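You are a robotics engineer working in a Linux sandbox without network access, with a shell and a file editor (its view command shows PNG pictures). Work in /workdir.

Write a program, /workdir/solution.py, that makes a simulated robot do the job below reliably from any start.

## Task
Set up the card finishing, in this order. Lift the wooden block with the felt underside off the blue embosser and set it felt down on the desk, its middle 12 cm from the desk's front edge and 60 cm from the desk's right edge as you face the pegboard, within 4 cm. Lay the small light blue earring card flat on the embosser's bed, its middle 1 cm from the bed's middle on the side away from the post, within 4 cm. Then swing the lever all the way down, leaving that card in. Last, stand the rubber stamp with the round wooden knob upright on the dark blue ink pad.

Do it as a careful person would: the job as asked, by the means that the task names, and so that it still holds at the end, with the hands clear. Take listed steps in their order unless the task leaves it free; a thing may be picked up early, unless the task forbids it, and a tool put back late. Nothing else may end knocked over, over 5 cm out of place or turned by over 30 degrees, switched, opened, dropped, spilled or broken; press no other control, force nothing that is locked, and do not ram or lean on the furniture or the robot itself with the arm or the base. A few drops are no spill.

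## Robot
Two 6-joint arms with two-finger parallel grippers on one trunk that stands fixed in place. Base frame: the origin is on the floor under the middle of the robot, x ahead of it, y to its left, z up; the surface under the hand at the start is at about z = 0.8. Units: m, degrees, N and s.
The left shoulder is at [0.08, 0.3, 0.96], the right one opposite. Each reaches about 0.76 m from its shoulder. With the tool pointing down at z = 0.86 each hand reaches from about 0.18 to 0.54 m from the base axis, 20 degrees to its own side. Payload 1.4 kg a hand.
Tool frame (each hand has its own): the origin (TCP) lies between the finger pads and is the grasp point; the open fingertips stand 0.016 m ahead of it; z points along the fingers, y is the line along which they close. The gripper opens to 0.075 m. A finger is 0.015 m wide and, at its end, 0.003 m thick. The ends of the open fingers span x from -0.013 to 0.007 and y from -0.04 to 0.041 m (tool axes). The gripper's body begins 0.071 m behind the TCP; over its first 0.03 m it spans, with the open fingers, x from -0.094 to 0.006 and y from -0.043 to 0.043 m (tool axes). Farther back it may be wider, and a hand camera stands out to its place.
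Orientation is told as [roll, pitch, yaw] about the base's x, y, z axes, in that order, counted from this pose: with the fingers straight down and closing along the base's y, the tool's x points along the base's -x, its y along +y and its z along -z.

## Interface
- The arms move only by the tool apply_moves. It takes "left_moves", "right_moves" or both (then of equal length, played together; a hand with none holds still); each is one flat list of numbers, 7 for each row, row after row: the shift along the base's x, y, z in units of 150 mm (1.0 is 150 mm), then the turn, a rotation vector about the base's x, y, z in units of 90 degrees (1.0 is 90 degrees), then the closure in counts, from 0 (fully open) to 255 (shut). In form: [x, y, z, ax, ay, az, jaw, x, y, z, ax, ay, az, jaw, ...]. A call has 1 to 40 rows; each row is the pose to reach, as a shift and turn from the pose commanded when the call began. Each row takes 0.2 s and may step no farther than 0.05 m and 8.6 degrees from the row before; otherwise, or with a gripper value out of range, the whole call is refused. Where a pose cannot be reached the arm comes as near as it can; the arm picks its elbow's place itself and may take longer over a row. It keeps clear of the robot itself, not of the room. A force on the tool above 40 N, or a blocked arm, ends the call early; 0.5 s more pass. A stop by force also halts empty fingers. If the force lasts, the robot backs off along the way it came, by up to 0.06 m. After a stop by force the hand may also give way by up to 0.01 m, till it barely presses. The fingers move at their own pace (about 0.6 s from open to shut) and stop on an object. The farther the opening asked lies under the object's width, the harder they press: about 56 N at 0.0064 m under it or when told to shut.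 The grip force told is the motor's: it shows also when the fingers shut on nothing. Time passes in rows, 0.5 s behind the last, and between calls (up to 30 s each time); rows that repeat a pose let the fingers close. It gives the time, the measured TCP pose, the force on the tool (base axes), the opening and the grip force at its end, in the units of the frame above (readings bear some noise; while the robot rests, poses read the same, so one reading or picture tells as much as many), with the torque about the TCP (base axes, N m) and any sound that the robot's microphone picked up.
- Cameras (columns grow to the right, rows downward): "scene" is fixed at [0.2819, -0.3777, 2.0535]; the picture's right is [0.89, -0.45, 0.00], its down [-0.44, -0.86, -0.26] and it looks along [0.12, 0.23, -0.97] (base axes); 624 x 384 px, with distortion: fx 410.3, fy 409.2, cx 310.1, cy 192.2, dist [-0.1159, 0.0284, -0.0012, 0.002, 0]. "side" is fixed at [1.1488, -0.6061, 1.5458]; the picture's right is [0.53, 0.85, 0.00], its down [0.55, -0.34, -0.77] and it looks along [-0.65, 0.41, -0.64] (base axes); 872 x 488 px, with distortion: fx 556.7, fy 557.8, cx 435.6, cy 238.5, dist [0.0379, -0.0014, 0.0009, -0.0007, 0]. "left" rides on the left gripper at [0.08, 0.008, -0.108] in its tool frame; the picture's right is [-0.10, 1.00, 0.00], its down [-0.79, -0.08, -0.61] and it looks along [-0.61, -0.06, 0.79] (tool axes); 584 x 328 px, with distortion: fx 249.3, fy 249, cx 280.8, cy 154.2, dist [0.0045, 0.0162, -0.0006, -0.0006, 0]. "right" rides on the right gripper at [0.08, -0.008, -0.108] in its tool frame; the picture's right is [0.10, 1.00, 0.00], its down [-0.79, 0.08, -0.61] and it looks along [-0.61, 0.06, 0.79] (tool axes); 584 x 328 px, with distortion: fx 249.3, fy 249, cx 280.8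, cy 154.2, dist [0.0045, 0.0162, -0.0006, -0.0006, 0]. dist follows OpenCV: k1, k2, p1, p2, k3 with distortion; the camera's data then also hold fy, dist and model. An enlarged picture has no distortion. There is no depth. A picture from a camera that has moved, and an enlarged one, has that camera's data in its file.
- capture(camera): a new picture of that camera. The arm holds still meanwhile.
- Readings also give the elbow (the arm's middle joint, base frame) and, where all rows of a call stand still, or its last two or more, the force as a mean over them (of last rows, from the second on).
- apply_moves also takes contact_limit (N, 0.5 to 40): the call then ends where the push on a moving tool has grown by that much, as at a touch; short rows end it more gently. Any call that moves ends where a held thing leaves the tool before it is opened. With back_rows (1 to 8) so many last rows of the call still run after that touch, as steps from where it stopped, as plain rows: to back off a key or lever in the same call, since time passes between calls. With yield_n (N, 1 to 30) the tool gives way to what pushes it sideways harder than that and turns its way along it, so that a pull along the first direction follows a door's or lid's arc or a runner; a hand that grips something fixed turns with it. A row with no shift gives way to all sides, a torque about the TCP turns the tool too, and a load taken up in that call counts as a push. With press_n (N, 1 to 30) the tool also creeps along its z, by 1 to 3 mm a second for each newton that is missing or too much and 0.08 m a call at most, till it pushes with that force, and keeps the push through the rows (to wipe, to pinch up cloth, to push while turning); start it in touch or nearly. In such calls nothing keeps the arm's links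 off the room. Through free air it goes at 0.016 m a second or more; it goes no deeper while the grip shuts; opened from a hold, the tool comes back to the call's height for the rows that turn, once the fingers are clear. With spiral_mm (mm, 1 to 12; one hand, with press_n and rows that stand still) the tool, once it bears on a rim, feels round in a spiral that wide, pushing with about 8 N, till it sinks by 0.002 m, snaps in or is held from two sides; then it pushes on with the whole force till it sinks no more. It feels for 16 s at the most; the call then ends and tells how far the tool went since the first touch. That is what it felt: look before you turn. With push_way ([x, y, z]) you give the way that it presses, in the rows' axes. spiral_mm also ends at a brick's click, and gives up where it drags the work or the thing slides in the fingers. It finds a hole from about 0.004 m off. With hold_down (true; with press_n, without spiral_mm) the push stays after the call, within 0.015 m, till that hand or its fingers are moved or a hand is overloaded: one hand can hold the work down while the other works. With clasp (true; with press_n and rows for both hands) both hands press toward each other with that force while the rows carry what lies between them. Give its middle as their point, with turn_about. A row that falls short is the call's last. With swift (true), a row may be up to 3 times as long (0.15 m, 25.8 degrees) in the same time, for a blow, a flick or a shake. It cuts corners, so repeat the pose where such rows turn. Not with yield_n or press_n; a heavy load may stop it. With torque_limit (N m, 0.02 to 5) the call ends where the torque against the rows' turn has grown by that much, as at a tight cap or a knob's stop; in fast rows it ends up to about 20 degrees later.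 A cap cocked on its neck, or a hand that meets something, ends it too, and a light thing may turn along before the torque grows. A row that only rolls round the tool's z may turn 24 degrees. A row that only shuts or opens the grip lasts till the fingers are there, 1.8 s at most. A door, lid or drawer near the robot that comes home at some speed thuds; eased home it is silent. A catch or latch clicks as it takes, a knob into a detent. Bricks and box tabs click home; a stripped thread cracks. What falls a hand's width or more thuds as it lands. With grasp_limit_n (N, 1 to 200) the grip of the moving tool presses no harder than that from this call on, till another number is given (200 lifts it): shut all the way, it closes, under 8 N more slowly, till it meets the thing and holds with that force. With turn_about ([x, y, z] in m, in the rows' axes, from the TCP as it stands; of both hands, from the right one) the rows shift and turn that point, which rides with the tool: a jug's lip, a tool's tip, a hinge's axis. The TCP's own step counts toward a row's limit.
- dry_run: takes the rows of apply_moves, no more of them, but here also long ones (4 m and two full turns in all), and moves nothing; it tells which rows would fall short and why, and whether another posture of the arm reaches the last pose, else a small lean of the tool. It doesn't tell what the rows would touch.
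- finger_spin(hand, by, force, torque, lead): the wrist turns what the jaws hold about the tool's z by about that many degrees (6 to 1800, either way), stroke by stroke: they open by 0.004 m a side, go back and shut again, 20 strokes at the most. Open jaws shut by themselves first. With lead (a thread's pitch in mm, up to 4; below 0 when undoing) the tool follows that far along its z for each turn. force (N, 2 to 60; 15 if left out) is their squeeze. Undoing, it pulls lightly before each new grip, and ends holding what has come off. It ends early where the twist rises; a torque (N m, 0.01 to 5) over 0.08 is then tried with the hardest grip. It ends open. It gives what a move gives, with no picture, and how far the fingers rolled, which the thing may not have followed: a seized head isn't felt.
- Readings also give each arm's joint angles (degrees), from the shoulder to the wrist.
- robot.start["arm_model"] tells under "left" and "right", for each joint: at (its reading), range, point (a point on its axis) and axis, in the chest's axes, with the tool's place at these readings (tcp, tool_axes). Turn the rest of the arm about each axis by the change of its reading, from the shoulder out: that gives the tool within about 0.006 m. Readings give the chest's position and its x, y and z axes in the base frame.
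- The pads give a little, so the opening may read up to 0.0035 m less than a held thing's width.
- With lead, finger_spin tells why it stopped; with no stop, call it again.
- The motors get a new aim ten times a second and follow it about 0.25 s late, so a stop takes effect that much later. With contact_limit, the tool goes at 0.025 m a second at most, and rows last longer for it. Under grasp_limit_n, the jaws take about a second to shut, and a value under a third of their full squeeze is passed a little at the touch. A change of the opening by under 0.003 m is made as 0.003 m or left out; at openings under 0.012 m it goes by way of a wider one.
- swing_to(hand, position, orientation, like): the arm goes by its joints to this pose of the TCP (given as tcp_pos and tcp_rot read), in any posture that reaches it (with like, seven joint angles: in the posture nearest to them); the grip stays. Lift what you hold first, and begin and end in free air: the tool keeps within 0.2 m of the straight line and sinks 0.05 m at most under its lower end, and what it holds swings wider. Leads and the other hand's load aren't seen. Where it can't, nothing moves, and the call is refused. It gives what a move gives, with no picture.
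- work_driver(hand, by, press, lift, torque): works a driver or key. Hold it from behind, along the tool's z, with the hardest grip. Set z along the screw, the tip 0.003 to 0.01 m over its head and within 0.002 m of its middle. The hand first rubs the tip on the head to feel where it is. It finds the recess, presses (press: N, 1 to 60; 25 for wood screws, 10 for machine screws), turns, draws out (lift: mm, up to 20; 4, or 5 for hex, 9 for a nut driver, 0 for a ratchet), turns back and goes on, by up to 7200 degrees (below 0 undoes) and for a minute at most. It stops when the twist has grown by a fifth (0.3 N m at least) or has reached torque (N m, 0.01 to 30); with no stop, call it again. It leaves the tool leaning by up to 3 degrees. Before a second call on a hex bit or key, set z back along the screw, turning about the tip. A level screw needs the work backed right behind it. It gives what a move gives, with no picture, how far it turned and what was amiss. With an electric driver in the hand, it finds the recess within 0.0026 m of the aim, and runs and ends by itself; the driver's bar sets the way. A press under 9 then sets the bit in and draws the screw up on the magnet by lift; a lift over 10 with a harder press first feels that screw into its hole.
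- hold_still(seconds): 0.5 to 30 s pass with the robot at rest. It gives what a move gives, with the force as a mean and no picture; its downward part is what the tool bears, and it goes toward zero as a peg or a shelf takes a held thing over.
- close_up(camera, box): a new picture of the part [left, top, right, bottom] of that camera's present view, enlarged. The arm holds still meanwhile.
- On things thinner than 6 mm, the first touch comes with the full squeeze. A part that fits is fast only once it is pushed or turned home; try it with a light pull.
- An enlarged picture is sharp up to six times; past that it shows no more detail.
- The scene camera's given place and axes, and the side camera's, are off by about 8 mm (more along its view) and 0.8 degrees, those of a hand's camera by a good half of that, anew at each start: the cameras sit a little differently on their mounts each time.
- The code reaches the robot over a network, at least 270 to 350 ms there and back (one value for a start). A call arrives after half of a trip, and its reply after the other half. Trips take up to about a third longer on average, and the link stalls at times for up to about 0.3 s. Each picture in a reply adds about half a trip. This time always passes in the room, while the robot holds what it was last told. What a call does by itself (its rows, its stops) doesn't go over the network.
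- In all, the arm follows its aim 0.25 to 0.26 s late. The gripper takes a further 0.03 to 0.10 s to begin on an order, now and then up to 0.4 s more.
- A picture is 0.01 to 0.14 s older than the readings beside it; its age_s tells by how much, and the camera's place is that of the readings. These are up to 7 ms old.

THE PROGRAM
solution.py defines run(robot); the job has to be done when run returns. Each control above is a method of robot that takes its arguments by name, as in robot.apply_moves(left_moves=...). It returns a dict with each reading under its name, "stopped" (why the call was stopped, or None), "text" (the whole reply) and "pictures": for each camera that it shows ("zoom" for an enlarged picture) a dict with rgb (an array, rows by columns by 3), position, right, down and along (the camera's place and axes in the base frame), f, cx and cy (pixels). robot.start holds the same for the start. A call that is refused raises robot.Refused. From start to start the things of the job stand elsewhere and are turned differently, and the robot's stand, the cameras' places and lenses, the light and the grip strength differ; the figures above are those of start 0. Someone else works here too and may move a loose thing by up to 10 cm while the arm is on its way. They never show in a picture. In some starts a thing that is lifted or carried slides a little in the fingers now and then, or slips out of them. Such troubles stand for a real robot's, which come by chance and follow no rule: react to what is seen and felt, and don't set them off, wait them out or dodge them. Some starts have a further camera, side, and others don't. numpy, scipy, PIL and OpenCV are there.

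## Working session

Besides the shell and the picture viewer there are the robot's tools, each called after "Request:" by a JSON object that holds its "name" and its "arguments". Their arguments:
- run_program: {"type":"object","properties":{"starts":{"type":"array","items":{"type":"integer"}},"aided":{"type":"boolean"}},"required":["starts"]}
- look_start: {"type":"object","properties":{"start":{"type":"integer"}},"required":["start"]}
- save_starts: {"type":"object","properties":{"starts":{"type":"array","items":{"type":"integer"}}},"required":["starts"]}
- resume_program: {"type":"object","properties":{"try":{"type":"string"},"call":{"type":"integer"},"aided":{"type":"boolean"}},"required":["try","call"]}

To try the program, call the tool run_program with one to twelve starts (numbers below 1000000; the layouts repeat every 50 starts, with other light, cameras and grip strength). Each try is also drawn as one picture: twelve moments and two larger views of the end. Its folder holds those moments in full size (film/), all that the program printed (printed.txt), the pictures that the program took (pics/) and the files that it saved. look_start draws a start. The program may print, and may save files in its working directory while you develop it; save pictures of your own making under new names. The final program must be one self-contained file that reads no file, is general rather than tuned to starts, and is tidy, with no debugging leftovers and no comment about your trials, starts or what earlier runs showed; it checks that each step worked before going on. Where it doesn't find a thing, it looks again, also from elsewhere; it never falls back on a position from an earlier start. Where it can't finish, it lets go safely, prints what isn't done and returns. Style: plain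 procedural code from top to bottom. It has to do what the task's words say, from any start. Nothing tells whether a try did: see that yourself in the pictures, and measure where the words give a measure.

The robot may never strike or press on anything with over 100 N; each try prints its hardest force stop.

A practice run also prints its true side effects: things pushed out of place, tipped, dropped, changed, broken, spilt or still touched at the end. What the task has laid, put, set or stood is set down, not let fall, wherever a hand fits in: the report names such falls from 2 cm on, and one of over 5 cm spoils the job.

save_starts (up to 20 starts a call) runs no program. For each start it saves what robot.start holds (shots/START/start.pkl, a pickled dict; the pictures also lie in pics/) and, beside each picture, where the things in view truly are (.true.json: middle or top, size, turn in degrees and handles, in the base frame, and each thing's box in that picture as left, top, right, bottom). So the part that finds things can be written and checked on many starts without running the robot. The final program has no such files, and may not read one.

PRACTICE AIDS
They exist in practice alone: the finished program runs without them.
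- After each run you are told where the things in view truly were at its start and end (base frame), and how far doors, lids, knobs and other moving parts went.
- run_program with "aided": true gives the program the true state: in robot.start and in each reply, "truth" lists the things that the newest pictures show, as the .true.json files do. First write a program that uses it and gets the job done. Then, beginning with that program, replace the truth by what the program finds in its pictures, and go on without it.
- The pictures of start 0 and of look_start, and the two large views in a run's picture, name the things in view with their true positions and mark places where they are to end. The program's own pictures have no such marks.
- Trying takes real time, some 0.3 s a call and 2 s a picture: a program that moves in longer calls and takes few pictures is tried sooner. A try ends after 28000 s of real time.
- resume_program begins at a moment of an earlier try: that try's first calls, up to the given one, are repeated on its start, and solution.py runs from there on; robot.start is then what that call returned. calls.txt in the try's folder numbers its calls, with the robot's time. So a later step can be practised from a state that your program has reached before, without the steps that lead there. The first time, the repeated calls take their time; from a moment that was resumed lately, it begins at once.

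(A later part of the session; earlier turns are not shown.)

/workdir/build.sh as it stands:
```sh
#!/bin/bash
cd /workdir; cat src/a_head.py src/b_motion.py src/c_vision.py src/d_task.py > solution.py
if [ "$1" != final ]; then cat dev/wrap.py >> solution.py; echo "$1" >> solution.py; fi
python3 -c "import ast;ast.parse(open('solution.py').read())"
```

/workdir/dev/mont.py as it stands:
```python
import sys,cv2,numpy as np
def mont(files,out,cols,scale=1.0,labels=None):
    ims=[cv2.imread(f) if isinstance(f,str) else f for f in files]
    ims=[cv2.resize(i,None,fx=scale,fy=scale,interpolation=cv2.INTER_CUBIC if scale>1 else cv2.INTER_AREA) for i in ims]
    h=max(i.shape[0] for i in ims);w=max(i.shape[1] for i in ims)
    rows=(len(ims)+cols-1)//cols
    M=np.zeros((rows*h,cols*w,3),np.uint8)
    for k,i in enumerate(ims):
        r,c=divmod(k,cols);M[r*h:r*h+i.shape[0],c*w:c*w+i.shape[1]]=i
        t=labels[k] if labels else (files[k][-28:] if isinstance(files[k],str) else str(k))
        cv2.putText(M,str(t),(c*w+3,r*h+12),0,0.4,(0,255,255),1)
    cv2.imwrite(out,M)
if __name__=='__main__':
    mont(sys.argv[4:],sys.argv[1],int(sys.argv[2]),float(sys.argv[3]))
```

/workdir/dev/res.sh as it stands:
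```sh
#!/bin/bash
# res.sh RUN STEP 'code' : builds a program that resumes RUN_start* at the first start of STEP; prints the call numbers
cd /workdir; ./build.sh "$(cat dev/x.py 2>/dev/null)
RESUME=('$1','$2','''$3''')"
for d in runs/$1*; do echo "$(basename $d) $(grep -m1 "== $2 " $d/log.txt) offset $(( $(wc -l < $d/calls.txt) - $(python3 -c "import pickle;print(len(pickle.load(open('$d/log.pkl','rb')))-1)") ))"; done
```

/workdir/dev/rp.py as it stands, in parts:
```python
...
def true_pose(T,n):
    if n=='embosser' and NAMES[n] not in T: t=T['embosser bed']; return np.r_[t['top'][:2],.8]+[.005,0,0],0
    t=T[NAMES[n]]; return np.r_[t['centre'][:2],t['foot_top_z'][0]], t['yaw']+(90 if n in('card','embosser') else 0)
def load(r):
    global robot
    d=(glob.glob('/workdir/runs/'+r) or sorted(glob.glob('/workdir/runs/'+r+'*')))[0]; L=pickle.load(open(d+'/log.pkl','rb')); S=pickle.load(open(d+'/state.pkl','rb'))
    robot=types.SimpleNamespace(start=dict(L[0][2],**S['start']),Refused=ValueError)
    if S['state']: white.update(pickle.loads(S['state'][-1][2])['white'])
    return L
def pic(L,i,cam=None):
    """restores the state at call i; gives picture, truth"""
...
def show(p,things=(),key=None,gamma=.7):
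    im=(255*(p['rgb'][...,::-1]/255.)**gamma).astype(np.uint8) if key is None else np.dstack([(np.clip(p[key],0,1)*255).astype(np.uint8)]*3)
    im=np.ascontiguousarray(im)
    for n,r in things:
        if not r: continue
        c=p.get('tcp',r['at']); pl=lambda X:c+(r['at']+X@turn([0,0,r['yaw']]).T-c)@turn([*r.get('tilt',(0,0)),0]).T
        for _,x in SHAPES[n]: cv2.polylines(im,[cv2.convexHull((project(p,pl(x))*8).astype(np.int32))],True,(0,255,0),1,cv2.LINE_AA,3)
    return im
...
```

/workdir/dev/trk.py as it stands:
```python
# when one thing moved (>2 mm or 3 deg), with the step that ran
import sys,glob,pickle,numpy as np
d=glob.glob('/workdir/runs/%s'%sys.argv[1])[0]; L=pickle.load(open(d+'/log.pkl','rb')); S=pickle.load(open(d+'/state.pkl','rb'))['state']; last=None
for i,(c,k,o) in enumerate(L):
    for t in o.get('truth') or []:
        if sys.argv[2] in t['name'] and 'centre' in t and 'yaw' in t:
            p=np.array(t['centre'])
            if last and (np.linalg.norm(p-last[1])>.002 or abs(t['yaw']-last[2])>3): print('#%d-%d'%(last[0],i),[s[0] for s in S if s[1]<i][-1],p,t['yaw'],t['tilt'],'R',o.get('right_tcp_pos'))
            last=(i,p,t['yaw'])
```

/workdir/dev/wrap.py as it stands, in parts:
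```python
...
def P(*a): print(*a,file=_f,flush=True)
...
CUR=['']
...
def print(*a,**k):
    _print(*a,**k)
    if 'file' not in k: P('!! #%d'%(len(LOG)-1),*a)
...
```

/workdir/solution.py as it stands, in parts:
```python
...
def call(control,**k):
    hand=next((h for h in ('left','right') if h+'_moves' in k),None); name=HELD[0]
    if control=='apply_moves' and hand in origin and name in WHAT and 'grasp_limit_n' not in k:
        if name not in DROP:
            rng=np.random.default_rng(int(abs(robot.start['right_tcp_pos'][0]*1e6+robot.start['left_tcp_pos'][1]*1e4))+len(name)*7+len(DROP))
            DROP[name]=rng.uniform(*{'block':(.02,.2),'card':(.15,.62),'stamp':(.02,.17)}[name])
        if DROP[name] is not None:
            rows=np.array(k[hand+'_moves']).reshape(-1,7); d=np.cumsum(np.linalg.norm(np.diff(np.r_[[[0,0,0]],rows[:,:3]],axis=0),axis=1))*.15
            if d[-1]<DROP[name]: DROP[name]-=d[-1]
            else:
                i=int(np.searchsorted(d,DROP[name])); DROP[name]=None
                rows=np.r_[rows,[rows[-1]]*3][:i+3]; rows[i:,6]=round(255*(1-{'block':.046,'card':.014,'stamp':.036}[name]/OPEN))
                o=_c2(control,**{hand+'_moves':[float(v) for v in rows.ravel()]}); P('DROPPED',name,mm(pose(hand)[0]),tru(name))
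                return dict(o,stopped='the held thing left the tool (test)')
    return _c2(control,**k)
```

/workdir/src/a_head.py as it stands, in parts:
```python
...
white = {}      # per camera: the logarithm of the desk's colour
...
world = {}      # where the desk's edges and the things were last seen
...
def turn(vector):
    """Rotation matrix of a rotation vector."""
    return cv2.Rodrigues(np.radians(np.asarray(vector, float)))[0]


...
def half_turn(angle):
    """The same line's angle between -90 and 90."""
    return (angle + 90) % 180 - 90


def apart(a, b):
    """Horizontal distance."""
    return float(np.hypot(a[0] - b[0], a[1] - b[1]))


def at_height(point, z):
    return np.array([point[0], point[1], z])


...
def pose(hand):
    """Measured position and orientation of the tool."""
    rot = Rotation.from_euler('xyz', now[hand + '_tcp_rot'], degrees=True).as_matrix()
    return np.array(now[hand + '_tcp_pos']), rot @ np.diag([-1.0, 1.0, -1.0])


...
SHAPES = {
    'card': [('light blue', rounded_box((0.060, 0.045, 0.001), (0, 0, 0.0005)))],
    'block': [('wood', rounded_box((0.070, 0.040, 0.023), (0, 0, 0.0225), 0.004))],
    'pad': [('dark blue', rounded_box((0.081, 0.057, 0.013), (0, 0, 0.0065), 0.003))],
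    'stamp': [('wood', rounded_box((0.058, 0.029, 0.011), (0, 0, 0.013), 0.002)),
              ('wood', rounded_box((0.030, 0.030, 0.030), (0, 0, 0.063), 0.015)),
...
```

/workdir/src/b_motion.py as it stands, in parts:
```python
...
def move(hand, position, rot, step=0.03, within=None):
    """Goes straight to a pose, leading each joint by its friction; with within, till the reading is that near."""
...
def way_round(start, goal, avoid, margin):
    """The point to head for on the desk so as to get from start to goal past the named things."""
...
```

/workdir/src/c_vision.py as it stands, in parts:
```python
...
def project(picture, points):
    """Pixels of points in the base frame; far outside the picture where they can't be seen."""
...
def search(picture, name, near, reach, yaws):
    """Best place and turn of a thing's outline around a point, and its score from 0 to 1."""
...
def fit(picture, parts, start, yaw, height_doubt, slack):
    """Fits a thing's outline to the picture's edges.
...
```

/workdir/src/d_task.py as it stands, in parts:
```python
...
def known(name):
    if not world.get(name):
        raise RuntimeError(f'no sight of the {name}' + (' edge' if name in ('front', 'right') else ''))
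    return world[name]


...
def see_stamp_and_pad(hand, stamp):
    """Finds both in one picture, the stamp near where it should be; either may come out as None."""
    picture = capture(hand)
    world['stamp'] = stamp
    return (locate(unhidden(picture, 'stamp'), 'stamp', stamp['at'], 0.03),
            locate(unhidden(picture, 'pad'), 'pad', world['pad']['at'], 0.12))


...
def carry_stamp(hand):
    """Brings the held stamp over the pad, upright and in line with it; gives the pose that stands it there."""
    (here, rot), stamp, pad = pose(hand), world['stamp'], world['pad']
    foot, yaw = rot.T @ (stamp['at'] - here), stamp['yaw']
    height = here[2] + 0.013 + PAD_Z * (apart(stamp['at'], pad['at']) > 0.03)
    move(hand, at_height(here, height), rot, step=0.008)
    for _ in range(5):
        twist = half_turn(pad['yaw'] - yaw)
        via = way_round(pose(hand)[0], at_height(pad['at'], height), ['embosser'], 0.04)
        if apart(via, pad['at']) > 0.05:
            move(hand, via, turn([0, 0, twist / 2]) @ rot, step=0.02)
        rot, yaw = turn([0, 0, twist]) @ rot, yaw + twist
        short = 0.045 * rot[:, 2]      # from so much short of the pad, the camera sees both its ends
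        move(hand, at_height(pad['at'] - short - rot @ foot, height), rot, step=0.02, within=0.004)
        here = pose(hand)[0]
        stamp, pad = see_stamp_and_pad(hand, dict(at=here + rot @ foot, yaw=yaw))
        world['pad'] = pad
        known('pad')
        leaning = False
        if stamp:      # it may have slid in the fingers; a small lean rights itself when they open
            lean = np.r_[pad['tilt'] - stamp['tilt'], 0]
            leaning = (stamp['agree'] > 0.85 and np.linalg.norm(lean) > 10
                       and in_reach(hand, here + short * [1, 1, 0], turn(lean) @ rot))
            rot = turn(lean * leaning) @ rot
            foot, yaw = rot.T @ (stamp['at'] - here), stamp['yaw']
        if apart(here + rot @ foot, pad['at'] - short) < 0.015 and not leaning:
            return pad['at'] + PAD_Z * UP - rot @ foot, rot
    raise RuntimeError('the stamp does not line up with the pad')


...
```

View /workdir/dev/m3.png

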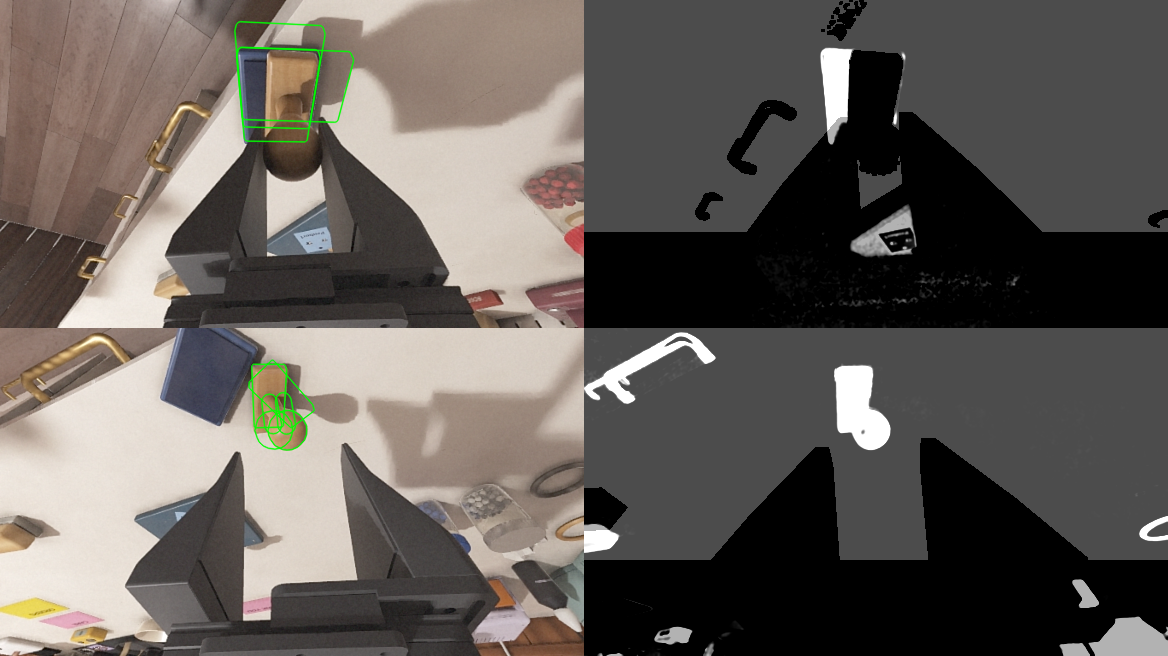

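```bash
cd /workdir && python3 - <<'EOF'
p='src/d_task.py'; s=open(p).read()
old=s[s.index("    move(hand, at_height(here, height), rot, step=0.008)\n"):s.index("        leaning = False\n")]
new='''    move(hand, at_height(here, height), rot, step=0.008)
    aside = 0
    for _ in range(6):
        twist = half_turn(pad['yaw'] - yaw)
        via = way_round(pose(hand)[0], at_height(pad['at'], height), ['embosser'], 0.04)
        if apart(via, pad['at']) > 0.05:
            move(hand, via, turn([0, 0, twist / 2]) @ rot, step=0.02)
        rot, yaw = turn([0, 0, twist]) @ rot, yaw + twist
        short = rot @ [0, aside, 0.045]      # from so much short of the pad, the camera sees both its ends
        move(hand, at_height(pad['at'] - short - rot @ foot, height), rot, step=0.02, within=0.004)
        here = pose(hand)[0]
        stamp, seen = see_stamp_and_pad(hand, dict(at=here + rot @ foot, yaw=yaw))
        if not seen and not aside:           # the stamp may hide it
            aside = 0.05 * np.sign(rot[:, 1] @ (world['embosser']['at'] - pad['at']))
            continue
        world['pad'] = seen
        pad = known('pad')
'''
s=s.replace(old,new); open(p,'w').write(s)
EOF
dev/res.sh 053_start108 stand_stamp 'P(succeeds(stand_stamp,3))'; sed -n '/DROPPED stamp/,$p' runs/053_start107/log.txt | grep -A12 "== move_block" | cut -c1-150 | head -40; python3 dev/trk.py 053_start107 block
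```

```text
053_start108 == stand_stamp #312 t=709 offset 0
== move_block #358 t=799
 #360 travel right [112 -595 1000] err [2 -2 -1] q [-80   7   0  92  71  90   0]
 #361 scene sees block NONE
 #361 scene sees block NONE
 #361 scene sees card NONE
 #363 travel right [292 -120 1020] err [1 -1 0] q [34 11  0 83 83 91 34]
 #364 right sees block [416 -271 797] y-88 tilt 2 1 a0.98 v0.84 err [8 -19 -3] yaw 2
 #366 travel right [112 -595 1000] err [1 -1 -1] q [-80   7   0  92  71  90   0]
 #367 grip 0.065 -> 0.065 0.1 block[408 -252 817] y-90 t0
 #370 travel right [418 -317 893] err [0 -2 3] q [ -10   24    0   94   67   61 -103]
 #371 right sees block [407 -249 793] y-89 tilt 0 1 a0.97 v1.00 err [-1 3 -7] yaw 1
 #372 move [407 -287 854] err [-1 -1 -1] 0  
 #373 right sees block [406 -247 793] y-90 tilt 1 1 a0.94 v1.00 err [-2 5 -7] yaw -0
--
== move_block #383 t=863
 #384 scene sees block NONE
 #384 scene sees block NONE
 #384 scene sees card NONE
 #386 travel right [292 -120 1020] err [-0 -1 0] q [34 11  0 83 84 92 34]
 #387 right sees block [416 -271 797] y-88 tilt 2 1 a1.00 v0.83 err [8 -19 -3] yaw 2
 #389 travel right [112 -595 1000] err [1 -1 -1] q [-80   7   0  92  71  90   0]
== stand_stamp #389 t=880
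 #390 scene sees block NONE
 #390 scene sees block [410 -250 800] y-90 tilt -0 0 a0.61 v1.00 err [2 2 0] yaw -0
 #390 scene sees card NONE
 #391 scene sees block NONE
 #391 scene sees block [410 -250 800] y-90 tilt -0 0 a0.58 v1.00 err [2 2 0] yaw 0
#80-81 move_block [ 0.492 -0.046  0.829] -90.0 0 R [0.4948, -0.049, 0.8551]
#100-101 move_block [ 0.49  -0.046  0.829] -90.0 0 R [0.4906, -0.0501, 0.8296]
#101-102 move_block [ 0.491 -0.046  0.857] -90.0 1 R [0.4915, -0.0504, 0.8584]
#102-103 move_block [ 0.408 -0.248  0.858] -90.0 1 R [0.4074, -0.2539, 0.8586]
#103-104 move_block [ 0.409 -0.249  0.844] -89.0 1 R [0.4081, -0.2546, 0.8446]
#104-105 move_block [ 0.408 -0.249  0.817] -90.0 1 R [0.4073, -0.2541, 0.8173]
#134-135 move_block [ 0.441 -0.322  0.817] -91.0 0 R [0.4073, -0.3091, 0.881]
#142-143 move_block [ 0.439 -0.322  0.817] -90.0 0 R [0.4378, -0.3229, 0.8162]
#143-144 move_block [ 0.438 -0.321  0.861] -89.0 0 R [0.4371, -0.323, 0.8605]
#144-145 move_block [ 0.408 -0.254  0.861] -90.0 0 R [0.4073, -0.256, 0.8597]
#145-146 move_block [ 0.406 -0.253  0.846] -90.0 1 R [0.405, -0.2549, 0.8452]
#146-147 move_block [ 0.41  -0.252  0.85 ] -90.0 1 R [0.4093, -0.2543, 0.8486]
#147-148 move_block [ 0.407 -0.252  0.817] -89.0 0 R [0.4065, -0.2553, 0.8154]
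```

Request:
{"name": "resume_program", "arguments": {"try": "053_start108", "call": 330, "aided": true}}

```text
start 108: the program ran to its end; ended at 816 s after 28 calls; force stops 0; side effects: none; picture: runs/054_start108/film.png
truly, at the start (base frame, m): felt wiping block middle [0.545, -0.095, 0.829], turned -90.0 degrees; desk front top [0.48, -0.1, 0.8], turned -90.0 degrees; earring card middle [0.432, -0.2, 0.8], turned -142.0 degrees; embosser bed top [0.56, -0.05, 0.812], turned -90.0 degrees; embosser lever middle [0.584, -0.05, 0.88], turned to -0.0 degrees (shut 0.0, open 45.0); rubber stamp middle [0.542, 0.149, 0.839], turned -165.0 degrees; ink pad middle [0.374, 0.089, 0.807], turned -58.0 degrees; blue jar lid middle [0.665, 0.265, 0.867], turned -90.0 degrees; white jar lid middle [0.665, 0.34, 0.867], turned -90.0 degrees; blue bead jar middle [0.665, 0.265, 0.835], turned -90.0 degrees; white bead jar middle [0.665, 0.34, 0.835], turned -90.0 degrees; red jar lid middle [0.665, 0.19, 0.867], turned -90.0 degrees; red bead jar middle [0.665, 0.19, 0.835], turned -90.0 degrees; bangle middle [0.67, 0.43, 0.803], turned -90.0 degrees; card embosser middle [0.565, -0.05, 0.821], turned -90.0 degrees; wide shallow drawer middle [0.543, -0.089, 0.698], slid to 0.0 (shut 0.0, open 0.36)
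truly, at the end (base frame, m): felt wiping block middle [0.449, -0.299, 0.817], turned -101.0 degrees; desk front top [0.48, -0.1, 0.8], turned -90.0 degrees; earring card middle [0.545, -0.05, 0.812], turned -119.0 degrees; embosser bed top [0.56, -0.05, 0.812], turned -90.0 degrees; embosser lever middle [0.584, -0.05, 0.88], turned to -0.0 degrees (shut 0.0, open 45.0); rubber stamp middle [0.376, 0.085, 0.854], turned 126.0 degrees; ink pad middle [0.371, 0.088, 0.807], turned -54.0 degrees
truly, parts that move: embosser lever turns from 0 (shut) to 45 (open) degrees: -0 at the start, -0 to 43.7 on the way, -0 at the end; wide shallow drawer slides from 0 (shut) to 360 (open) mm: 0 at the start, 0 to 0 on the way, 0 at the end; right top drawer slides from 0 (shut) to 360 (open) mm: 0 at the start, 0 to 0 on the way, 0 at the end; right middle drawer slides from 0 (shut) to 360 (open) mm: 0 at the start, 0 to 0 on the way, 0 at the end; tare key slides from 0 (shut) to 2 (open) mm: -0 at the start, -0 to -0 on the way, -0 at the end; counter plus key slides from 0 (shut) to 2 (open) mm: -0 at the start, -0 to -0 on the way, -0 at the end; counter zero key slides from 0 (shut) to 2 (open) mm: -0 at the start, -0 to -0 on the way, -0 at the end; mirror light key slides from 0 (shut) to 2 (open) mm: -0 at the start, -0 to -0 on the way, -0 at the end
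```

```bash
cd /workdir && cut -c1-150 runs/054*/log.txt | head -40
```

```text
== stand_stamp #0 t=751
 #2 travel left [112 595 1000] err [1 -0 -2] q [-80   7   0  92  71  90   0]
 #3 scene sees block NONE
 #3 scene sees card NONE
 #4 grip 0.055 -> 0.0551 0.1 stamp[414 129 839] y150 t0
 #6 travel left [396 140 940] err [0 1 3] q [25 22  0 86 62 92 11]
 #7 left sees stamp [417 120 806] y-26 tilt -0 1 a0.93 v1.00 err [3 -9 6] yaw 4
 #8 move [409 123 914] err [-1 0 -1] 0  
 #9 left sees stamp [411 121 806] y-26 tilt -1 -1 a0.94 v1.00 err [-3 -8 6] yaw 4
 #11 move [411 121 867] err [-1 1 -0] 0 * 
 #12 grip 0.000 -> 0.0303 30.7 stamp[414 129 839] y150 t0
 #13 move [411 121 897] err [-0 0 -2] 0  stamp[414 129 865] y150 t0
 #14 move [361 99 897] err [1 1 -1] 0 * stamp[366 109 866] y124 t1
 #15 left sees stamp [363 99 827] y-53 tilt -2 1 a0.92 v0.73 err [-3 -10 1] yaw 3
 #15 left sees pad [371 73 800] y-52 tilt -0 0 a0.68 v0.53 err [0 -15 0] yaw 2
 #16 move [364 80 897] err [0 1 -3] 1 * stamp[369 90 864] y126 t1
 #17 left sees stamp [364 81 826] y-51 tilt -2 -2 a0.94 v0.71 err [-5 -9 1] yaw 3
 #17 left sees pad [369 77 805] y-51 tilt -1 0 a0.90 v0.80 err [-2 -11 5] yaw 3
 #18 move [369 77 893] err [-0 0 -3] 0 * stamp[374 86 861] y125 t1
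 #19 move [369 77 878] err [1 -1 5] 0  stamp[376 85 854] y126 t0
 #20 move [369 77 868] err [1 -0 14] 1  stamp[376 85 854] y126 t0
 #22 grip 0.055 -> 0.0551 0.0 stamp[376 85 854] y126 t0
 #24 left sees stamp [370 79 821] y-51 tilt -2 -3 a0.99 v1.00 err [-6 -6 6] yaw 3
 #24 left sees pad [374 80 808] y-51 tilt -2 2 a0.91 v0.86 err [3 -8 8] yaw 3
 #27 travel left [112 595 1000] err [1 2 -1] q [-80   7   0  92  71  90   0]
 #28 scene sees block NONE
 #28 scene sees pad [366 94 800] y-53 tilt 0 -0 a0.67 v0.72 err [-5 6 0] yaw 1
 #28 scene sees card NONE
True
END t=815 card[545 -50 812] y-119 t0 block[449 -299 817] y-101 t0 pad[371 88 807] y-54 t0 stamp[376 85 854] y126 t0 embosser[565 -50 821] y-90 t0
```

```bash
cd /workdir && cat > dev/t2.py <<'EOF'
exec(open('/workdir/dev/rp.py').read())
L=load(sys.argv[1]); i=int(sys.argv[2]); name=sys.argv[3]; p,T=pic(L,i)
p=dict(p,position=p['position']+world['shift'])
t=true_pose(T,name); u,v=project(p,t[0]).astype(int)
sc,st,yaw=search(p,name,t[0],.03,np.arange(-90,90,7.5)); r=fit(p,SHAPES[name],st,yaw,.008,.009); print(sc,r)
ims=[show(p,gamma=1),show(p,[(name,r)],gamma=1),show(p,key=SHAPES[name][0][0])]
cv2.imwrite('dev/m1.png',np.hstack([cv2.resize(a[v-25:v+25,u-25:u+25],None,fx=7,fy=7,interpolation=cv2.INTER_NEAREST) for a in ims]))
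EOF
python3 dev/t2.py 053_start107 361 block; grep -c "scene sees block \[" runs/05[123]*/log.txt | grep -v ":0"; grep -h "scene sees \(block\|stamp\|pad\|card\|embosser\) \[" runs/05[123]*/log.txt | awk '{print $4}' | sort | uniq -c
```

```text
0.47498464584350586 {'at': array([ 0.409, -0.249,  0.8  ]), 'yaw': np.float64(-88.26521702465543), 'tilt': array([-0.,  0.]), 'agree': np.float64(0.578125), 'visible': np.float64(1.0)}
runs/052_start85/log.txt:5
runs/052_start89/log.txt:4
runs/053_start107/log.txt:14
runs/053_start108/log.txt:2
     25 block
      2 card
     52 pad
```

View /workdir/dev/m1.png

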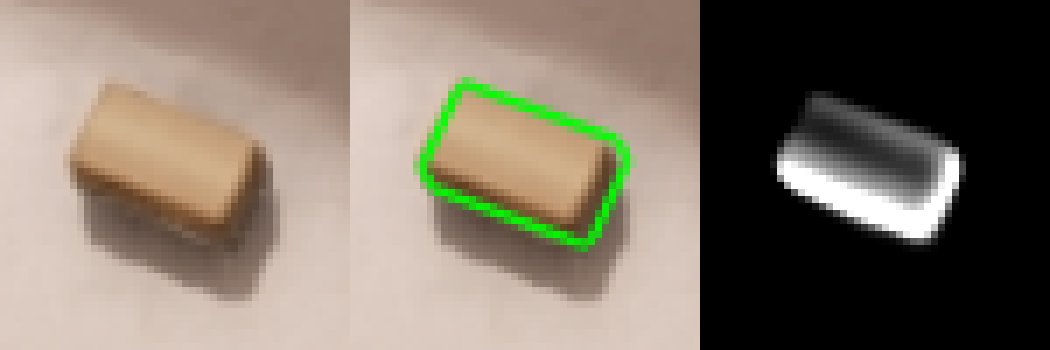

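```bash
cd /workdir && cat > dev/t3.py <<'EOF'
exec(open('/workdir/dev/rp.py').read())
for d in sorted(glob.glob('/workdir/runs/05[123]*')+glob.glob('/workdir/runs/04[01]*')):
    L=load(d.split('/')[-1]); i=[j for j,(n,k,o) in enumerate(L) if k.get('camera')=='scene'][-1]; p,T=pic(L,i)
    p=dict(p,position=p['position']+world['shift'])
    t=true_pose(T,'block'); sc,st,yaw=search(p,'block',t[0],.03,np.arange(-90,90,7.5)); r=fit(p,SHAPES['block'],st,yaw,.008,.009)
    u,v=project(p,r['at']+[0,0,.034]).round().astype(int)
    im=cv2.GaussianBlur(p['rgb'].astype(np.float32),(0,0),.9); R,G,B=np.log(im[v,u]+8)-white['scene']
    print(d[-8:],'%.2f %.2f'%(sc,r['agree']),'r-b %.2f g-b %.2f y %.3f'%(R-B,G-B,R-G-.16*(R-B)),'wood %.2f'%p['wood'][v,u])
EOF
python3 dev/t3.py | sort -k3 | head -14
```

```text
start107 0.47 0.59 r-b 0.21 g-b 0.15 y 0.025 wood 0.20
_start72 0.79 0.77 r-b 0.55 g-b 0.35 y 0.112 wood 1.00
start101 0.70 0.80 r-b 0.30 g-b 0.21 y 0.045 wood 0.66
start104 0.83 0.80 r-b 0.40 g-b 0.28 y 0.055 wood 1.00
_start55 0.77 0.81 r-b 0.37 g-b 0.27 y 0.043 wood 0.97
_start81 0.79 0.81 r-b 0.38 g-b 0.26 y 0.065 wood 1.00
_start59 0.81 0.83 r-b 0.37 g-b 0.27 y 0.044 wood 0.98
_start79 0.83 0.83 r-b 0.39 g-b 0.27 y 0.061 wood 1.00
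_start58 0.74 0.84 r-b 0.35 g-b 0.25 y 0.040 wood 0.86
start109 0.69 0.86 r-b 0.29 g-b 0.22 y 0.025 wood 0.61
_start89 0.80 0.86 r-b 0.44 g-b 0.26 y 0.112 wood 1.00
start123 0.80 0.88 r-b 0.34 g-b 0.23 y 0.051 wood 0.83
start108 0.77 0.88 r-b 0.36 g-b 0.25 y 0.045 wood 0.89
_start67 0.79 0.88 r-b 0.38 g-b 0.27 y 0.045 wood 0.98
```

```bash
cd /workdir && sed -e "s/'card':(.15,.62),'stamp':(.02,.17)/'card':(.5,.85),'stamp':(.06,.2)/; s/'block':(.02,.2)/'block':(.05,.16)/" dev/drop.txt > dev/drop2.txt && cat >> dev/drop2.txt <<'EOF'
_ssp=see_stamp_and_pad; ONCE=set()
def see_stamp_and_pad(hand,stamp):
    r=_ssp(hand,stamp)
    if 'pad' not in ONCE and hand in origin: ONCE.add('pad'); P('HIDING PAD'); return r[0],None
    return r
_scb=see_card_on_bed
def see_card_on_bed():
    r=_scb()
    if 'card' not in ONCE and CUR[0]=='swing_lever' and world['embosser']['at'][1]>.025: ONCE.add('card'); world['card in']=False
    return r
EOF
./build.sh "$(cat dev/drop2.txt)"
```

```text
(no output)
```

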